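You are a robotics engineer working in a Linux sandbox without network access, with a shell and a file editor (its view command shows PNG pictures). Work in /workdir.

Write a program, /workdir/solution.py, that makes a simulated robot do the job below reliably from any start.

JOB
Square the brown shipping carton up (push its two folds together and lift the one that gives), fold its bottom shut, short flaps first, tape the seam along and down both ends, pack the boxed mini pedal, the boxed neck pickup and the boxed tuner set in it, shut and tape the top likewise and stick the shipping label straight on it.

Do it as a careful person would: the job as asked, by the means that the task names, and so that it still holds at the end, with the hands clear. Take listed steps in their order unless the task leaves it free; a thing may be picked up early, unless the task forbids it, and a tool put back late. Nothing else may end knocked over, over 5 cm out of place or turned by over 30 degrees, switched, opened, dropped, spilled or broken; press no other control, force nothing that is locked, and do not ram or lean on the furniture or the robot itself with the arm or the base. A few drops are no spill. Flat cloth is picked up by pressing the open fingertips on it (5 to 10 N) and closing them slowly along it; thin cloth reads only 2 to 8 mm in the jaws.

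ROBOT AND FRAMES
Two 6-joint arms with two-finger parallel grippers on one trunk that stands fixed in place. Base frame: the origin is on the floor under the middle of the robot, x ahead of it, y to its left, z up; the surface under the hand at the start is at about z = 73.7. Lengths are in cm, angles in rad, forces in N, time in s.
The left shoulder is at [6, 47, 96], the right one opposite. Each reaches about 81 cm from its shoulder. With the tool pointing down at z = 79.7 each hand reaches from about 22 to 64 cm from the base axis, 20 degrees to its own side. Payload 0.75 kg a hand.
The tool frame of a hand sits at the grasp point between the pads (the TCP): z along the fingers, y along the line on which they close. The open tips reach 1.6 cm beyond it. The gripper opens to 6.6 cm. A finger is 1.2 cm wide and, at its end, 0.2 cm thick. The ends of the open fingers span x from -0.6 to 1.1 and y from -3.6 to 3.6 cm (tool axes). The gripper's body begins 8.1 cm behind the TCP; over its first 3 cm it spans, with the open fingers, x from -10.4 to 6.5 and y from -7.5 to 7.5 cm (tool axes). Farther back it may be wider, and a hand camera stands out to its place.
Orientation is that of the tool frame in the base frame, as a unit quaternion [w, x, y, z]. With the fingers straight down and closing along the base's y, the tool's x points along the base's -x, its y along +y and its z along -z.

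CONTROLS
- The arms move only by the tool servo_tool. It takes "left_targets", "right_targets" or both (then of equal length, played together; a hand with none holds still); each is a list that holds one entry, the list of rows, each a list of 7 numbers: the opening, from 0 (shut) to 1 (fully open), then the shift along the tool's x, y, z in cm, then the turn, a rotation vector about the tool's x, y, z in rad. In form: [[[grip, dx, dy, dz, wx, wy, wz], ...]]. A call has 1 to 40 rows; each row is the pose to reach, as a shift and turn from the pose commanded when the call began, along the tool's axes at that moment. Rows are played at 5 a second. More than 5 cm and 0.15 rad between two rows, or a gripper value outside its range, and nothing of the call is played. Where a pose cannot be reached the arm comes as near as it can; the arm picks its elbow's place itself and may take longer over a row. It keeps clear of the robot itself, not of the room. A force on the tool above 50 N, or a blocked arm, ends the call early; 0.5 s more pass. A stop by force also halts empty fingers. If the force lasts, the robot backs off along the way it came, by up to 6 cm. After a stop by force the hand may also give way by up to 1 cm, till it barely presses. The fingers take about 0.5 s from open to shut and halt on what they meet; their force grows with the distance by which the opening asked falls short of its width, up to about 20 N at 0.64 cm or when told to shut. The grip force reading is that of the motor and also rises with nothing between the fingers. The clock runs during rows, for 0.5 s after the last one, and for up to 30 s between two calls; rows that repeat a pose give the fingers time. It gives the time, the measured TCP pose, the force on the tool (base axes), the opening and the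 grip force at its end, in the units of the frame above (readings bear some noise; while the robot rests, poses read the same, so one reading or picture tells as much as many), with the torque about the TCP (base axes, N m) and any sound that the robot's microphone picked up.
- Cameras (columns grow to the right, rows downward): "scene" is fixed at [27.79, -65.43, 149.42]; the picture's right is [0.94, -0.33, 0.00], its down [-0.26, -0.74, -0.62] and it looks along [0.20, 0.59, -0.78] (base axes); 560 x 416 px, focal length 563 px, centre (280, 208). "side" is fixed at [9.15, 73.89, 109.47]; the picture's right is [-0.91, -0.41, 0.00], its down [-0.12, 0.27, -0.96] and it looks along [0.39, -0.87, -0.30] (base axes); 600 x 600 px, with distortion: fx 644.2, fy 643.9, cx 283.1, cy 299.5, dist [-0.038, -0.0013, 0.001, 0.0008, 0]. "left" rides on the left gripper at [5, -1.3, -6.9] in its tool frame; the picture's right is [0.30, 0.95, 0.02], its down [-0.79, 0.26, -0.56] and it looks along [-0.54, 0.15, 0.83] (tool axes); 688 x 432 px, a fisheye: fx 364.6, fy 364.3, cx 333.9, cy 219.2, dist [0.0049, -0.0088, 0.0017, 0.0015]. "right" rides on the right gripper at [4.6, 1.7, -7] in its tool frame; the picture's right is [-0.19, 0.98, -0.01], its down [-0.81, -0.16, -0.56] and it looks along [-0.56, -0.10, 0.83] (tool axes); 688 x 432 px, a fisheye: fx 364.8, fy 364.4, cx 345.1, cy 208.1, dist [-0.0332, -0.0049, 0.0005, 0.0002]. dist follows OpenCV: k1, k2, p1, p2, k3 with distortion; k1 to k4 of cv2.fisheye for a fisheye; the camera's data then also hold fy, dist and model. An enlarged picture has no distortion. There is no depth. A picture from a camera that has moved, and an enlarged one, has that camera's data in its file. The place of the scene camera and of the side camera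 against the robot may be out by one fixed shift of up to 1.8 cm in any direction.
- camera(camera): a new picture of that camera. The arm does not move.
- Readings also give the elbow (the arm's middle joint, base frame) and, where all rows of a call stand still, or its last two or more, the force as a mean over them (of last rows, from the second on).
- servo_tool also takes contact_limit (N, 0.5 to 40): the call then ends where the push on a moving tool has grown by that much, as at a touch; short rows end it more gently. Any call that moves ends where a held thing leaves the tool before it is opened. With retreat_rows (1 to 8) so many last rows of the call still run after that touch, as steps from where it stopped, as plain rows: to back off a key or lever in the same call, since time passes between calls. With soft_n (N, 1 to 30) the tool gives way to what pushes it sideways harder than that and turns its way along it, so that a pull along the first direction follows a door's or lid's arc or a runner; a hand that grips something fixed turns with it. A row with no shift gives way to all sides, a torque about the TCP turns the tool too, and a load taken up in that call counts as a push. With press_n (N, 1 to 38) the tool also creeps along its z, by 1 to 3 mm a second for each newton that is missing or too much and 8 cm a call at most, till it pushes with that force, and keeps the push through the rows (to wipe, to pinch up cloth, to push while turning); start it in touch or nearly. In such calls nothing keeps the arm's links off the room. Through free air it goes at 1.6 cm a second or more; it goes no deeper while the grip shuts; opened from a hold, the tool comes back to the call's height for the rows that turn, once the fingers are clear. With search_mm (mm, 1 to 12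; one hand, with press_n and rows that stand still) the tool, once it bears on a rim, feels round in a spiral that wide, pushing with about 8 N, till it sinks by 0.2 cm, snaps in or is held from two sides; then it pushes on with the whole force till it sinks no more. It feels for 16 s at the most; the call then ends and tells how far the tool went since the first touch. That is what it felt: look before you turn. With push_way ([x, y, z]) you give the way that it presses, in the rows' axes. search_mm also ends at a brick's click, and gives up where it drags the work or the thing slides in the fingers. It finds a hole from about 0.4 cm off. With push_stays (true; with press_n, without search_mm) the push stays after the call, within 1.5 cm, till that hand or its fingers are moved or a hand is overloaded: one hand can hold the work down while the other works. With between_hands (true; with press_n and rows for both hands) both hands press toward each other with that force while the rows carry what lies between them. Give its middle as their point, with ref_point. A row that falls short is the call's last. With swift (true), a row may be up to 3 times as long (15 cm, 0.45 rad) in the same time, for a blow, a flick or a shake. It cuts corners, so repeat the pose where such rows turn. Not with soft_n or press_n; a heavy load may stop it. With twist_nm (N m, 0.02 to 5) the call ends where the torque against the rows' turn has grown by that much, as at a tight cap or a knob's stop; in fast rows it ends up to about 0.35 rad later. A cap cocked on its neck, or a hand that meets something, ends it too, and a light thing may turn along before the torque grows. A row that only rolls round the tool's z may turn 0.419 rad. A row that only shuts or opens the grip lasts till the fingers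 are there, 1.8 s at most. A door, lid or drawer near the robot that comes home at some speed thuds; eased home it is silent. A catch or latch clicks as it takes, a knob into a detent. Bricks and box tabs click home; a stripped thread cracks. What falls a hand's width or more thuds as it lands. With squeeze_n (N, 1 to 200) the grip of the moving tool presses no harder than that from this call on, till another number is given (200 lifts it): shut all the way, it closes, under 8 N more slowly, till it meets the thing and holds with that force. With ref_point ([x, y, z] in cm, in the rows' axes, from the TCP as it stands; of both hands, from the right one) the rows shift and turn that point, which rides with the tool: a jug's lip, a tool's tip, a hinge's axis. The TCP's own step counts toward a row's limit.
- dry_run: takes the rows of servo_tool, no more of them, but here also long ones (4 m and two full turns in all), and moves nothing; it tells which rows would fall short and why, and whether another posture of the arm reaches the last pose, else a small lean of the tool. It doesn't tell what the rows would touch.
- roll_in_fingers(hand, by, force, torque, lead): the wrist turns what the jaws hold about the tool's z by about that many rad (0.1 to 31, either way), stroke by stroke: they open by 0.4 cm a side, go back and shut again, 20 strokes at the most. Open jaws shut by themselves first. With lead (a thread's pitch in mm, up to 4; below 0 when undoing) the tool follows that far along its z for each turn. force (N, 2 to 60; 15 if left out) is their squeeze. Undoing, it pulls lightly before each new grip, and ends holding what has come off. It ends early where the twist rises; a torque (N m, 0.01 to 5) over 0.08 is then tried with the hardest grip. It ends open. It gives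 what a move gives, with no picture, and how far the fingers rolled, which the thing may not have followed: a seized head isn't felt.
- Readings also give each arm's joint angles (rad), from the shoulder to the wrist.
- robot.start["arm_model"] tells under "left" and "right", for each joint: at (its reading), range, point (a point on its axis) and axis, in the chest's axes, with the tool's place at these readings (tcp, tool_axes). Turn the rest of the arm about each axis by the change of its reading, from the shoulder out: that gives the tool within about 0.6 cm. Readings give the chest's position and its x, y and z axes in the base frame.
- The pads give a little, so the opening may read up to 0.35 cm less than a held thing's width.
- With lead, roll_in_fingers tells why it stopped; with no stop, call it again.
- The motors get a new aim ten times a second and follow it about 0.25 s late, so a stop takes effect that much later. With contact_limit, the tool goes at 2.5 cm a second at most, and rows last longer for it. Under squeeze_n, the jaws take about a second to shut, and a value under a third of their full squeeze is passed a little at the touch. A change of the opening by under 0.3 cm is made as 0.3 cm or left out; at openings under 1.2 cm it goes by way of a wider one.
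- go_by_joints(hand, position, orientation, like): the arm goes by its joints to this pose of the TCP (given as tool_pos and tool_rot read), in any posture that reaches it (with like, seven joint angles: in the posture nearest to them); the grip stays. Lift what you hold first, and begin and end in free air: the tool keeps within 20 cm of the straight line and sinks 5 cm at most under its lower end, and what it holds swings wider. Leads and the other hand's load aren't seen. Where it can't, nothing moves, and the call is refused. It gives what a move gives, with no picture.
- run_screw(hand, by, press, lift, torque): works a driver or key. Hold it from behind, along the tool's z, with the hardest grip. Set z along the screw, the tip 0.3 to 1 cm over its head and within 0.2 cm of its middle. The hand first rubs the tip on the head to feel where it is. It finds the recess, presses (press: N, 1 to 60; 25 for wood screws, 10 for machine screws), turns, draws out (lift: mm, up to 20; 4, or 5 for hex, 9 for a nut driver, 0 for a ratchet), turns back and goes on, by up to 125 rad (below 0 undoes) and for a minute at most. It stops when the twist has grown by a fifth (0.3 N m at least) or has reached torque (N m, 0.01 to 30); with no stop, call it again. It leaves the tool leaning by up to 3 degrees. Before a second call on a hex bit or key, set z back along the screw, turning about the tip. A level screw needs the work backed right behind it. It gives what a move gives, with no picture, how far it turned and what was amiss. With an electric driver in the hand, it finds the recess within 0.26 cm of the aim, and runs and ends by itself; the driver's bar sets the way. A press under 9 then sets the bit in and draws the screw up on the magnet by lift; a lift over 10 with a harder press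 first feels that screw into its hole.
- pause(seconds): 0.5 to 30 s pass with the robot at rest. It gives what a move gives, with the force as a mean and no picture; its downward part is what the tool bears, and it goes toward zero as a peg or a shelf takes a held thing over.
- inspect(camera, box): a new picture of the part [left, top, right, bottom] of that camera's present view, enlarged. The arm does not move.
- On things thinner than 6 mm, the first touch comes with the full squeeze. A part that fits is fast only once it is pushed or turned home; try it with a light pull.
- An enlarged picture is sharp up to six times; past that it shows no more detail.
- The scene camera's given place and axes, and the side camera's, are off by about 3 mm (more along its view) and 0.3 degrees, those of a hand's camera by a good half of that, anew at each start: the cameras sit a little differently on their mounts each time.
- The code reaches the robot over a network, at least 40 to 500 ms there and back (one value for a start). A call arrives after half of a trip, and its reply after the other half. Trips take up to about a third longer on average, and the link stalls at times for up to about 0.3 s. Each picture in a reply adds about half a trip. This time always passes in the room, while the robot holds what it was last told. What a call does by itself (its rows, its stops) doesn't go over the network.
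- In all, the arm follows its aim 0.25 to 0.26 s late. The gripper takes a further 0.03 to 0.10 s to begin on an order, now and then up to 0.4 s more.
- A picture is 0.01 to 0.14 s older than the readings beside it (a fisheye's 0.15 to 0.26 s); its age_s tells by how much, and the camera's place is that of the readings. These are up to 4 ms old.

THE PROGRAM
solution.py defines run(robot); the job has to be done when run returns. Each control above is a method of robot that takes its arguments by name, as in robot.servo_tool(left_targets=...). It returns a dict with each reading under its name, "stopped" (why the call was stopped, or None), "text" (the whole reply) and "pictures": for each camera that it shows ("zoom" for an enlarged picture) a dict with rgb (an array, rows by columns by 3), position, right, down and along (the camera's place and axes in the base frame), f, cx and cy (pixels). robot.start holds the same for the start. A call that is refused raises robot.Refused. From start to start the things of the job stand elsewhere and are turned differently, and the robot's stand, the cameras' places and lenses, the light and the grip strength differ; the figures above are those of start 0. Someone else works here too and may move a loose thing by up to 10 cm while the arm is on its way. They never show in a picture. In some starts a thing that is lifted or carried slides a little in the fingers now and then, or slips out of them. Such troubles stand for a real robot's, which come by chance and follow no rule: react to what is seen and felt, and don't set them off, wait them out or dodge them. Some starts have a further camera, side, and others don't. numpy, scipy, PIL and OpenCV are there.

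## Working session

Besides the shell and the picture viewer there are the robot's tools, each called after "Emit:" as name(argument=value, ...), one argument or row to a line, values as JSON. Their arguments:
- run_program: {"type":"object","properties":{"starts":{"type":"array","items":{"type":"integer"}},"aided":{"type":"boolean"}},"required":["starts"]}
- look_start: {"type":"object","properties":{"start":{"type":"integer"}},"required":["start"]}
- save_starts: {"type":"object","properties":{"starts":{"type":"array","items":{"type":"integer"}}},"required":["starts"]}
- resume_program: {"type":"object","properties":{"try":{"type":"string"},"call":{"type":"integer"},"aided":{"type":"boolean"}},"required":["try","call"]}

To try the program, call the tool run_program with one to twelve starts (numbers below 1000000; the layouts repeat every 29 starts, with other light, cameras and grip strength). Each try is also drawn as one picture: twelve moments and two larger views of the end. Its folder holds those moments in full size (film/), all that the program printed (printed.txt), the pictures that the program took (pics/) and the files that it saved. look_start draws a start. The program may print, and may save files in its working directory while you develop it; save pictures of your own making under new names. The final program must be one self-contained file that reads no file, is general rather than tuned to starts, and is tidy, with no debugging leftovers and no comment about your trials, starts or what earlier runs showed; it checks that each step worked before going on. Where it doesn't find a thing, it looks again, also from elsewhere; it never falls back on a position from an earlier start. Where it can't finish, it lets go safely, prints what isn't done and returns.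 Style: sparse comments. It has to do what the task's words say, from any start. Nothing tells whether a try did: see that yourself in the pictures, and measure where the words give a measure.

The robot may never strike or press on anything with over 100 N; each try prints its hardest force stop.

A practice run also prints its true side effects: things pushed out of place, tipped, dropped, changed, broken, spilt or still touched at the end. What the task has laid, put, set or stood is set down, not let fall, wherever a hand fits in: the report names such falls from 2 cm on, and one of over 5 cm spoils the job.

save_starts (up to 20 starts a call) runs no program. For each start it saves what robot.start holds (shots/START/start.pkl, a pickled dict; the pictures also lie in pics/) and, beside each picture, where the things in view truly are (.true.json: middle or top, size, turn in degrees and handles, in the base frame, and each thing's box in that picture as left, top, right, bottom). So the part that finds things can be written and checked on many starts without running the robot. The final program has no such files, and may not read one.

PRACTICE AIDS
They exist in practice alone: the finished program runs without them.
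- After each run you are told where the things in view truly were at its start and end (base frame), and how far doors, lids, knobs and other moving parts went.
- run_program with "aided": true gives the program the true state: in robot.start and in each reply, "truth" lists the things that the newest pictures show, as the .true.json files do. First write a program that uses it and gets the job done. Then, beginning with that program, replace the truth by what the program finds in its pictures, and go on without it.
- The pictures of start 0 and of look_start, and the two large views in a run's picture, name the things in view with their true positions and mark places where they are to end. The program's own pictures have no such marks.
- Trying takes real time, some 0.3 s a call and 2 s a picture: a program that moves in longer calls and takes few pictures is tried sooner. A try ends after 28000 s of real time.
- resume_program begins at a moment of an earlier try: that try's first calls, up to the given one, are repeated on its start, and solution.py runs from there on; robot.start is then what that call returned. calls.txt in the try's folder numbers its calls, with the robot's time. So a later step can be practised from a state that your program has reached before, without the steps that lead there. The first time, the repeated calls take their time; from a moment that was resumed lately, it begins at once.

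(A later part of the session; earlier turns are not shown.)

Emit:
run_program(
  starts=[48,77,106],
  aided=true,
)

```text
start 48: the program ran to its end; ended at 562 s after 338 calls; force stops 0; side effects: none; picture: runs/133_start48/film.png
truly, at the start (base frame, cm): brown shipping carton middle [45.7, -3.4, 73.9], turned -83.0 degrees; boxed mini pedal middle [49.0, 23.1, 75.8], turned 107.0 degrees; brown shipping carton inside top [41.3, -3.9, 82.5], turned -83.0 degrees; boxed neck pickup middle [38.2, 17.3, 75.5], turned 72.0 degrees; boxed tuner set middle [62.6, 8.5, 75.6], turned -95.0 degrees; shipping label middle [59.7, 23.0, 81.2], turned -83.0 degrees; brown shipping carton front bottom flap middle [36.4, -4.5, 73.9], turned to 0.0 degrees (shut 90.0, open 0.0); brown shipping carton left bottom flap middle [36.4, -1.0, 74.5], turned to 0.0 degrees (shut 90.0, open 0.0); brown shipping carton back bottom flap middle [38.4, -21.4, 74.8], turned to 0.0 degrees (shut 90.0, open 0.0); brown shipping carton left wall middle [45.3, 0.1, 74.5], turned to 2.0 degrees (shut 90.0, open 0.0); brown shipping carton right bottom flap middle [39.2, -24.8, 74.2], turned to -0.0 degrees (shut 90.0, open 0.0); brown shipping carton back wall middle [47.8, -20.3, 74.8], turned to 178.0 degrees (shut 90.0, open 0.0); brown shipping carton right wall middle [48.2, -23.8, 74.2], turned to 2.0 degrees (shut 90.0, open 0.0); brown shipping carton left top flap middle [54.2, 1.2, 74.5], turned to 0.0 degrees (shut 90.0, open 0.0); brown shipping carton front top flap middle [55.1, -2.3, 73.9], turned to 0.0 degrees (shut 90.0, open 0.0); brown shipping carton back top flap middle [57.1, -19.1, 74.8], turned to 0.0 degrees (shut 90.0, open 0.0)
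truly, at the end (base frame, cm): brown shipping carton middle [40.7, -15.7, 87.3], turned -11.0 degrees; boxed mini pedal middle [45.2, 26.1, 75.8], turned 129.0 degrees; brown shipping carton inside top [42.3, -7.1, 91.8], turned -11.0 degrees; boxed neck pickup middle [36.2, 24.0, 75.5], turned -64.0 degrees; boxed tuner set middle [62.6, 8.5, 75.6], turned -95.0 degrees; shipping label middle [59.7, 23.0, 81.2], turned -83.0 degrees; brown shipping carton left bottom flap middle [34.9, -5.9, 92.0], turned to 90.0 degrees (shut 90.0, open 0.0); brown shipping carton right wall middle [54.6, -9.5, 87.3], turned to 87.8 degrees (shut 90.0, open 0.0); brown shipping carton right bottom flap middle [50.4, -8.5, 92.0], turned to 90.0 degrees (shut 90.0, open 0.0); brown shipping carton left wall middle [30.6, -4.9, 87.3], turned to 87.8 degrees (shut 90.0, open 0.0); brown shipping carton front bottom flap middle [41.5, -11.4, 92.4], turned to 90.2 degrees (shut 90.0, open 0.0); brown shipping carton back bottom flap middle [43.7, -3.0, 92.4], turned to 90.3 degrees (shut 90.0, open 0.0); brown shipping carton right top flap middle [54.6, -9.5, 78.3], turned to -0.0 degrees (shut 90.0, open 0.0); brown shipping carton back wall middle [44.6, 1.3, 87.3], turned to 92.2 degrees (shut 90.0, open 0.0); brown shipping carton left top flap middle [30.6, -4.9, 78.3], turned to 0.0 degrees (shut 90.0, open 0.0); brown shipping carton front top flap middle [40.7, -15.6, 77.9], turned to 1.1 degrees (shut 90.0, open 0.0)
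truly, parts that move: brown shipping carton front bottom flap turns from 90 (shut) to 0 (open) degrees: 0 at the start, -1.6 to 90.3 on the way, 90.2 at the end; brown shipping carton left bottom flap turns from 90 (shut) to 0 (open) degrees: 0 at the start, 0 to 150 on the way, 90 at the end; brown shipping carton back bottom flap turns from 90 (shut) to 0 (open) degrees: 0 at the start, 0 to 90.3 on the way, 90.3 at the end; brown shipping carton left wall turns from 90 (shut) to 0 (open) degrees: 2 at the start, 2 to 135 on the way, 87.8 at the end; brown shipping carton right bottom flap turns from 90 (shut) to 0 (open) degrees: -0 at the start, -0 to 148.1 on the way, 90 at the end; brown shipping carton back wall turns from 90 (shut) to 0 (open) degrees: 178 at the start, 45 to 178 on the way, 92.2 at the end; brown shipping carton right wall turns from 90 (shut) to 0 (open) degrees: 2 at the start, 2 to 135 on the way, 87.8 at the end; brown shipping carton left top flap turns from 90 (shut) to 0 (open) degrees: 0 at the start, 0 to 0 on the way, 0 at the end

start 77: the program ran to its end; ended at 598 s after 269 calls; force stops 0; side effects: none; picture: runs/133_start77/film.png
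truly, at the start (base frame, cm): brown shipping carton middle [45.7, -3.4, 73.9], turned -83.0 degrees; boxed mini pedal middle [49.0, 23.1, 75.8], turned 107.0 degrees; brown shipping carton inside top [41.3, -3.9, 82.5], turned -83.0 degrees; boxed neck pickup middle [38.2, 17.3, 75.5], turned 72.0 degrees; boxed tuner set middle [62.6, 8.5, 75.6], turned -95.0 degrees; shipping label middle [59.7, 23.0, 81.2], turned -83.0 degrees; brown shipping carton front bottom flap middle [36.4, -4.5, 73.9], turned to 0.0 degrees (shut 90.0, open 0.0); brown shipping carton left bottom flap middle [36.4, -1.0, 74.5], turned to 0.0 degrees (shut 90.0, open 0.0); brown shipping carton back bottom flap middle [38.4, -21.4, 74.8], turned to 0.0 degrees (shut 90.0, open 0.0); brown shipping carton left wall middle [45.3, 0.1, 74.5], turned to 2.0 degrees (shut 90.0, open 0.0); brown shipping carton right bottom flap middle [39.2, -24.8, 74.2], turned to -0.0 degrees (shut 90.0, open 0.0); brown shipping carton back wall middle [47.8, -20.3, 74.8], turned to 178.0 degrees (shut 90.0, open 0.0); brown shipping carton right wall middle [48.2, -23.8, 74.2], turned to 2.0 degrees (shut 90.0, open 0.0); brown shipping carton left top flap middle [54.2, 1.2, 74.5], turned to 0.0 degrees (shut 90.0, open 0.0); brown shipping carton front top flap middle [55.1, -2.3, 73.9], turned to 0.0 degrees (shut 90.0, open 0.0); brown shipping carton back top flap middle [57.1, -19.1, 74.8], turned to 0.0 degrees (shut 90.0, open 0.0)
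truly, at the end (base frame, cm): brown shipping carton middle [38.4, -14.6, 87.3], turned -21.0 degrees; boxed mini pedal middle [45.0, 26.1, 75.8], turned 128.0 degrees; brown shipping carton inside top [41.4, -6.5, 91.8], turned -21.0 degrees; boxed neck pickup middle [38.3, 20.2, 75.5], turned -64.0 degrees; boxed tuner set middle [62.6, 8.5, 75.6], turned -95.0 degrees; shipping label middle [59.7, 23.0, 81.2], turned -83.0 degrees; brown shipping carton left bottom flap middle [34.3, -4.0, 92.0], turned to 90.0 degrees (shut 90.0, open 0.0); brown shipping carton right bottom flap middle [49.1, -9.3, 92.0], turned to 90.1 degrees (shut 90.0, open 0.0); brown shipping carton left wall middle [30.3, -2.3, 87.3], turned to 87.8 degrees (shut 90.0, open 0.0); brown shipping carton right wall middle [53.1, -10.9, 87.3], turned to 87.8 degrees (shut 90.0, open 0.0); brown shipping carton front bottom flap middle [39.9, -10.6, 92.4], turned to 90.2 degrees (shut 90.0, open 0.0); brown shipping carton back bottom flap middle [43.6, -2.7, 92.4], turned to 90.3 degrees (shut 90.0, open 0.0); brown shipping carton right top flap middle [53.1, -10.9, 78.3], turned to -0.0 degrees (shut 90.0, open 0.0); brown shipping carton back wall middle [45.1, 1.4, 87.3], turned to 92.2 degrees (shut 90.0, open 0.0); brown shipping carton left top flap middle [30.3, -2.3, 78.3], turned to 0.0 degrees (shut 90.0, open 0.0); brown shipping carton front top flap middle [38.4, -14.6, 77.9], turned to 0.6 degrees (shut 90.0, open 0.0)
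truly, parts that move: brown shipping carton front bottom flap turns from 90 (shut) to 0 (open) degrees: 0 at the start, -1.2 to 90.3 on the way, 90.2 at the end; brown shipping carton left bottom flap turns from 90 (shut) to 0 (open) degrees: 0 at the start, 0 to 150.1 on the way, 90 at the end; brown shipping carton back bottom flap turns from 90 (shut) to 0 (open) degrees: 0 at the start, 0 to 90.3 on the way, 90.3 at the end; brown shipping carton left wall turns from 90 (shut) to 0 (open) degrees: 2 at the start, 2 to 135 on the way, 87.8 at the end; brown shipping carton right bottom flap turns from 90 (shut) to 0 (open) degrees: -0 at the start, -0 to 151.2 on the way, 90.1 at the end; brown shipping carton back wall turns from 90 (shut) to 0 (open) degrees: 178 at the start, 45 to 178 on the way, 92.2 at the end; brown shipping carton right wall turns from 90 (shut) to 0 (open) degrees: 2 at the start, 2 to 135 on the way, 87.8 at the end; brown shipping carton left top flap turns from 90 (shut) to 0 (open) degrees: 0 at the start, 0 to 0 on the way, 0 at the end

start 106: the program ran to its end; ended at 565 s after 329 calls; force stops 0; side effects: none; picture: runs/133_start106/film.png
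truly, at the start (base frame, cm): brown shipping carton middle [45.7, -3.4, 73.9], turned -83.0 degrees; boxed mini pedal middle [49.0, 23.1, 75.8], turned 107.0 degrees; brown shipping carton inside top [41.3, -3.9, 82.5], turned -83.0 degrees; boxed neck pickup middle [38.2, 17.3, 75.5], turned 72.0 degrees; boxed tuner set middle [62.6, 8.5, 75.6], turned -95.0 degrees; shipping label middle [59.7, 23.0, 81.2], turned -83.0 degrees; brown shipping carton front bottom flap middle [36.4, -4.5, 73.9], turned to 0.0 degrees (shut 90.0, open 0.0); brown shipping carton back bottom flap middle [38.4, -21.4, 74.8], turned to 0.0 degrees (shut 90.0, open 0.0); brown shipping carton left bottom flap middle [36.4, -1.0, 74.5], turned to 0.0 degrees (shut 90.0, open 0.0); brown shipping carton right bottom flap middle [39.2, -24.8, 74.2], turned to -0.0 degrees (shut 90.0, open 0.0); brown shipping carton back wall middle [47.8, -20.3, 74.8], turned to 178.0 degrees (shut 90.0, open 0.0); brown shipping carton left wall middle [45.3, 0.1, 74.5], turned to 2.0 degrees (shut 90.0, open 0.0); brown shipping carton right wall middle [48.2, -23.8, 74.2], turned to 2.0 degrees (shut 90.0, open 0.0); power lead middle [32.5, 39.8, 73.9]; power plug middle [42.9, 38.5, 74.2], turned -83.0 degrees; brown shipping carton left top flap middle [54.2, 1.2, 74.5], turned to 0.0 degrees (shut 90.0, open 0.0)
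truly, at the end (base frame, cm): brown shipping carton middle [38.2, -14.3, 87.3], turned -24.0 degrees; boxed mini pedal middle [44.9, 25.8, 75.8], turned 142.0 degrees; brown shipping carton inside top [41.7, -6.4, 91.8], turned -24.0 degrees; boxed neck pickup middle [38.1, 19.8, 75.5], turned -26.0 degrees; boxed tuner set middle [62.6, 8.5, 75.6], turned -95.0 degrees; shipping label middle [59.7, 23.0, 81.2], turned -83.0 degrees; brown shipping carton left bottom flap middle [34.7, -3.4, 92.0], turned to 90.0 degrees (shut 90.0, open 0.0); brown shipping carton right bottom flap middle [49.2, -9.5, 92.0], turned to 90.0 degrees (shut 90.0, open 0.0); brown shipping carton right wall middle [53.1, -11.4, 87.3], turned to 87.7 degrees (shut 90.0, open 0.0); brown shipping carton left wall middle [30.9, -1.5, 87.3], turned to 87.7 degrees (shut 90.0, open 0.0); brown shipping carton front bottom flap middle [39.9, -10.3, 92.4], turned to 90.2 degrees (shut 90.0, open 0.0); brown shipping carton back bottom flap middle [44.1, -2.6, 92.4], turned to 90.3 degrees (shut 90.0, open 0.0); brown shipping carton right top flap middle [53.1, -11.5, 78.3], turned to -0.0 degrees (shut 90.0, open 0.0); brown shipping carton back wall middle [45.8, 1.3, 87.3], turned to 92.3 degrees (shut 90.0, open 0.0); brown shipping carton left top flap middle [30.9, -1.5, 78.3], turned to 0.0 degrees (shut 90.0, open 0.0); brown shipping carton front top flap middle [38.2, -14.2, 77.9], turned to 1.2 degrees (shut 90.0, open 0.0)
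truly, parts that move: brown shipping carton front bottom flap turns from 90 (shut) to 0 (open) degrees: 0 at the start, -1.8 to 90.3 on the way, 90.2 at the end; brown shipping carton back bottom flap turns from 90 (shut) to 0 (open) degrees: 0 at the start, 0 to 90.3 on the way, 90.3 at the end; brown shipping carton left bottom flap turns from 90 (shut) to 0 (open) degrees: 0 at the start, 0 to 149.7 on the way, 90 at the end; brown shipping carton right bottom flap turns from 90 (shut) to 0 (open) degrees: -0 at the start, -0.1 to 148.9 on the way, 90 at the end; brown shipping carton back wall turns from 90 (shut) to 0 (open) degrees: 178 at the start, 45 to 178 on the way, 92.3 at the end; brown shipping carton left wall turns from 90 (shut) to 0 (open) degrees: 2 at the start, 2 to 135 on the way, 87.7 at the end; brown shipping carton right wall turns from 90 (shut) to 0 (open) degrees: 2 at the start, 2 to 135 on the way, 87.7 at the end; brown shipping carton left top flap turns from 90 (shut) to 0 (open) degrees: 0 at the start, 0 to 0 on the way, 0 at the end
```

```bash
cd /workdir && for d in runs/133_*; do echo "# $d"; grep -E 'table|STOP|CLIP|!|mark fold' $d/out.txt | cut -c1-100; grep roller $d/out.txt | head -2; awk '/mark near/{f=1} f' $d/out.txt | head -19 | cut -c1-130; done
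```

```text
# runs/133_start106
  table -0.15 [-0.1 -0.2  0.1] -0.2 [-0.1 -0.  -0.2] 0.1 [-0.1 -0.1 -0.3] 0.3 [-0.  -0.2 -0.1] 0.2
  STOP 53 1 (left hand): the held thing left the tool; the commanded pose is now
== mark folding the bottom shut 212 t 380.4
   roller err [-0.07 -0.42 -0.18] piv 0.58 pad -2.5
   roller err [ 0.13 -0.01  0.3 ] piv 0.67 pad -3.1
== mark near 283 t 489.7
285 -14.3 -0.6 1.10 | -14.4 -0.3 -0.7 | -14.8 0.1 -1.0 lean 1.06 ax -7 4 piv 0 0 -1 c 0.3 -0.1 
287 -12.1 -0.6 1.10 4 0 | -13.6 -0.0 -1.4 | -14.0 0.4 -1.7 lean 1.04 ax -8 5 piv 1 -1 -2 c 0.3 -0.1 r
289 -13.1 -0.6 1.10 | -13.5 -0.0 -0.3 | -14.0 0.3 -0.7 lean 1.05 ax -7 5 piv 0 -1 -1 c 0.3 -0.1 
 held [0.43] [-0.3 -0.1 -0.1] [ 0.03 -0.01 -0.02]
   roller err [0.15 0.27 0.63] piv 0.66 pad -3.4
 track [0.31] [0.3 0.2]
298 -14.1 -0.5 1.10 | -14.1 -0.0 -0.1 | -14.9 0.9 -0.4 lean 1.05 ax -6 7 piv 3 0 -2 c 0.3 -0.1 
300 -12.6 -0.5 1.10 4 0 | -13.4 -0.0 -1.1 | -14.1 0.8 -1.4 lean 1.04 ax -7 7 piv 3 -1 -2 c 0.3 -0.1 
302 -12.6 -2.2 1.10 4 -1 | -13.3 -0.0 -2.3 | -14.1 0.8 -2.7 lean 1.02 ax -5 8 piv 4 -1 -2 c 0.3 -0.1 r
304 -12.6 -4.3 1.10 4 -1 | -13.3 -0.1 -4.3 | -14.0 0.6 -4.5 lean 1.02 ax -5 8 piv 4 -1 -2 c 0.3 -0.1 r
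306 -13.1 -4.2 0.90 6 0 | -12.4 -0.3 -4.3 | -13.8 0.2 -5.0 lean 0.80 ax 3 11 piv 10 -3 -4 c 0.3 -0.1 
308 -13.1 -4.2 0.80 6 0 | -12.3 -0.1 -4.3 | -14.1 0.2 -5.0 lean 0.70 ax 4 10 piv 10 -3 -5 c 0.3 -0.1 S
310 -15.6 4.0 0.80 | -15.8 0.4 4.1 | -17.4 0.9 3.5 lean 0.68 ax 3 11 piv 9 -3 -5 c 0.3 -0.1 
 tape
 see inv 326 [0.23] [41.7 -6.5] -0.43 [90. 90. 90. 90.] 1.2 ([90, 90, 90, 90], '[-0.3 -0.   0. ] -0.4')
 taped True [0.58] [(6.0), (6.2)]
== mark taped 329 t 565.1
ne 1838, in seal
# runs/133_start48
  table -0.14 [-0.2 -0.1  0. ] 0.3 [-0.2  0.  -0.2] 0.2 [-0.1 -0.  -0.3] 0.4 [-0.   0.  -0.1] 0.7
== mark folding the bottom shut 185 t 333.3
   roller err [ 0.15 -0.41  0.16] piv 0.57 pad -3.0
   roller err [0.29 0.   0.42] piv 0.57 pad -3.4
== mark near 248 t 432.8
250 -14.3 -0.6 1.10 | -14.3 -0.1 -0.7 | -14.7 0.4 -0.7 lean 1.08 ax -7 4 piv 0 -1 -1 c 0.2 -0.1 
252 -12.1 -0.6 1.10 4 0 | -13.6 0.2 -1.4 | -14.1 1.1 -1.4 lean 1.05 ax -7 5 piv 1 -1 -1 c 0.4 -0.2 r
254 -13.1 -0.6 1.10 | -13.4 -0.1 -0.3 | -14.0 0.7 -0.3 lean 1.06 ax -6 5 piv 0 -1 -1 c 0.4 -0.2 
 held [0.44] [ 0.1 -0.1 -0.1] [ 0.04 -0.01 -0.04]
   roller err [0.19 0.   0.9 ] piv 0.56 pad -3.4
 track [0.28] [0.1 0.1]
263 -14.1 -0.5 1.10 | -14.1 -0.0 -0.6 | -14.5 0.8 -0.6 lean 1.06 ax -6 7 piv 4 -1 -2 c 0.1 -0.2 
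265 -12.6 -0.5 1.10 4 0 | -13.4 0.1 -1.2 | -14.1 1.7 -1.4 lean 1.03 ax -5 7 piv 3 0 -2 c 0.4 -0.3 
267 -12.6 -2.2 1.10 4 -1 | -13.3 -0.1 -2.3 | -14.0 1.5 -2.3 lean 1.02 ax -4 8 piv 4 -1 -2 c 0.5 -0.3 
269 -12.6 -4.3 1.10 4 -1 | -13.3 0.0 -4.3 | -14.0 1.5 -4.4 lean 1.02 ax -4 8 piv 4 -1 -2 c 0.5 -0.3 
271 -13.1 -0.6 1.10 | -13.3 -0.0 -0.7 | -14.0 1.4 -0.8 lean 1.05 ax -4 7 piv 4 -1 -2 c 0.5 -0.3 
 held [0.41] [-0.1 -0.  -0. ] [-0.01 -0.01  0.01]
   roller err [ 0.13 -0.19  0.93] piv 0.55 pad -3.4
 track [0.27] [0.  0.1]
280 -14.1 -0.5 1.10 | -14.3 -0.0 -0.4 | -14.6 1.1 -0.4 lean 1.06 ax -7 7 piv 3 0 -1 c 0.1 -0.2 
282 -12.6 -0.5 1.10 6 0 | -13.3 0.1 -1.2 | -13.9 1.8 -1.8 lean 1.00 ax -4 8 piv 4 0 -4 c 0.4 -0.4 
284 -12.6 -2.2 1.10 6 -1 | -12.4 -0.1 -2.4 | -14.0 1.6 -3.5 lean 0.97 ax -3 9 piv 5 0 -6 c 0.4 -0.4 
286 -12.6 -4.3 1.10 6 -1 | -12.4 -0.1 -4.3 | -14.0 1.8 -5.3 lean 0.97 ax -3 9 piv 5 0 -6 c 0.4 -0.4 
# runs/133_start77
  table 0.15 [-0.1 -0.2 -0. ] 0.1 [-0.1 -0.   0. ] 0.2 [-0.1 -0.1 -0. ] 0.3 [ 0.1 -0.1  0.2] 0.3
== mark folding the bottom shut 160 t 370.0
   roller err [-0.27 -0.6  -0.34] piv 0.48 pad -1.9
   roller err [-0.08  0.07  0.13] piv 0.49 pad -2.6
== mark near 223 t 498.7
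225 -14.3 -0.6 1.10 | -14.4 -0.1 -0.7 | -14.3 0.6 -0.6 lean 1.08 ax -9 4 piv -1 0 -1 c 0.2 -0.2 
227 -12.1 -0.6 1.10 4 0 | -12.8 0.0 -1.2 | -14.1 0.7 -2.7 lean 0.96 ax -7 5 piv 1 0 -6 c 0.3 -0.2 r
229 -13.1 -0.6 1.10 | -13.4 -0.1 -0.3 | -14.7 0.7 -1.9 lean 0.96 ax -6 6 piv 2 0 -7 c 0.3 -0.2 
 held [0.32] [-0.7 -0.9 -0. ] [-0.09  0.07  0.13]
   roller err [ 0.02  0.04 -1.09] piv 0.57 pad -3.1
 track [0.27] [0.  0.2]
238 -14.1 -0.5 1.10 | -14.5 0.2 -0.7 | -14.5 -0.7 -0.6 lean 1.06 ax -7 -3 piv -6 -5 -2 c 0.1 -0.2 
240 -12.6 -0.5 1.10 4 0 | -13.3 0.1 -1.1 | -14.1 -0.3 -1.5 lean 1.02 ax -4 -3 piv -5 -6 -4 c 0.5 -0.4 r
242 -12.6 -2.2 1.10 4 -1 | -13.0 -0.1 -2.4 | -14.1 -0.5 -2.8 lean 1.01 ax -4 -3 piv -6 -6 -4 c 0.5 -0.4 r
244 -12.6 -4.3 1.10 4 -1 | -13.0 -0.0 -4.4 | -14.0 -0.4 -4.8 lean 1.01 ax -3 -3 piv -5 -6 -4 c 0.5 -0.4 r
246 -13.1 -4.2 0.90 6 0 | -12.4 -0.2 -4.4 | -14.0 -0.7 -5.1 lean 0.79 ax -1 -2 piv -5 -7 -5 c 0.6 -0.4 
248 -13.1 -4.2 0.80 6 0 | -12.2 -0.0 -4.3 | -14.0 -0.6 -4.8 lean 0.70 ax -2 -2 piv -5 -7 -6 c 0.6 -0.4 S
250 -15.6 4.0 0.80 | -15.7 0.3 4.3 | -17.6 -0.2 3.9 lean 0.69 ax -2 -1 piv -4 -7 -6 c 0.6 -0.4 
 tape
 see inv 266 [0.28] [41.5 -6.7] -0.36 [90. 90. 90. 90.] 2.1 ([90, 90, 90, 90], '[-0.2 -0.1  0. ] -0.1')
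 taped True [0.61] [(6.4), (6.4)]
== mark taped 269 t 595.8
ne 1838, in seal
```

```bash
cd /workdir && ls && wc -l src/*.py dev/hook.py && cat dev/e.py && cat mk.py out.sh brief.sh
```

```text
brief.sh
dev
last.sh
m.png
m1.png
mk.py
old
out.sh
out.txt
pics
runs
shots
show.py
solution.py
src
start0
tail.sh
    90 src/a_math.py
   272 src/b_robot.py
   198 src/c_view.py
   292 src/d_see.py
   198 src/e_bench.py
   864 src/f_job.py
   202 dev/hook.py
  2116 total
tape_report=tape_detail
_t=Job.tape_near_end
def tape_near_end(j): mark(j,'near'); _t(j)
Job.tape_near_end=tape_near_end
@after(Job,'taped')
def _(j,r): mark(j,'taped'); raise SystemError
def run(robot): go(robot,4)
import sys,pickle,glob,os
res=None; open('solution.py','w').write('def run(robot): pass')
src=''.join(open(f).read() for f in sorted(glob.glob('src/*.py')))
if sys.argv[1:]==['final']: open('solution.py','w').write(src.rstrip()+'\n'); sys.exit()
if len(sys.argv)>2 and 's' in sys.argv[1] and '_' not in sys.argv[1]: sys.argv[1]=sys.argv[1].replace('s','_start')
if len(sys.argv)>2:
    a=sys.argv[1]; d=glob.glob('runs/%03d_*'%int(a) if a.isdigit() else 'runs/'+a)[0]; n=int(sys.argv[2])
    cl=pickle.load(open(d+'/cl.pkl','rb')); res={'n':n,'s':cl[n].hex()}
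open('solution.py','w').write('RES=%r\n'%res+src+open('dev/hook.py').read()+open('dev/e.py').read())
#!/bin/bash
D=$(ls -d runs/* | tail -1); N=$(basename $D | cut -d_ -f1)
for d in runs/${N}_*; do echo "# $d"; cut -c1-${2:-170} $d/out.txt | head -${1:-45}; done
#!/bin/bash
N=${1:-$(basename $(ls -d runs/* | tail -1) | cut -d_ -f1)}
for d in runs/${N}_*; do echo "# $d $(grep '== mark' $d/out.txt | awk '{printf "%s ",$(NF-2)}')"; grep -vE '^(== mark| see| confirm| held|   roller|  edge|  table|stock True| crease True| tape$| tape | w | track|[0-9]+ )' $d/out.txt | cut -c1-150 | head -${2:-22}; done
```

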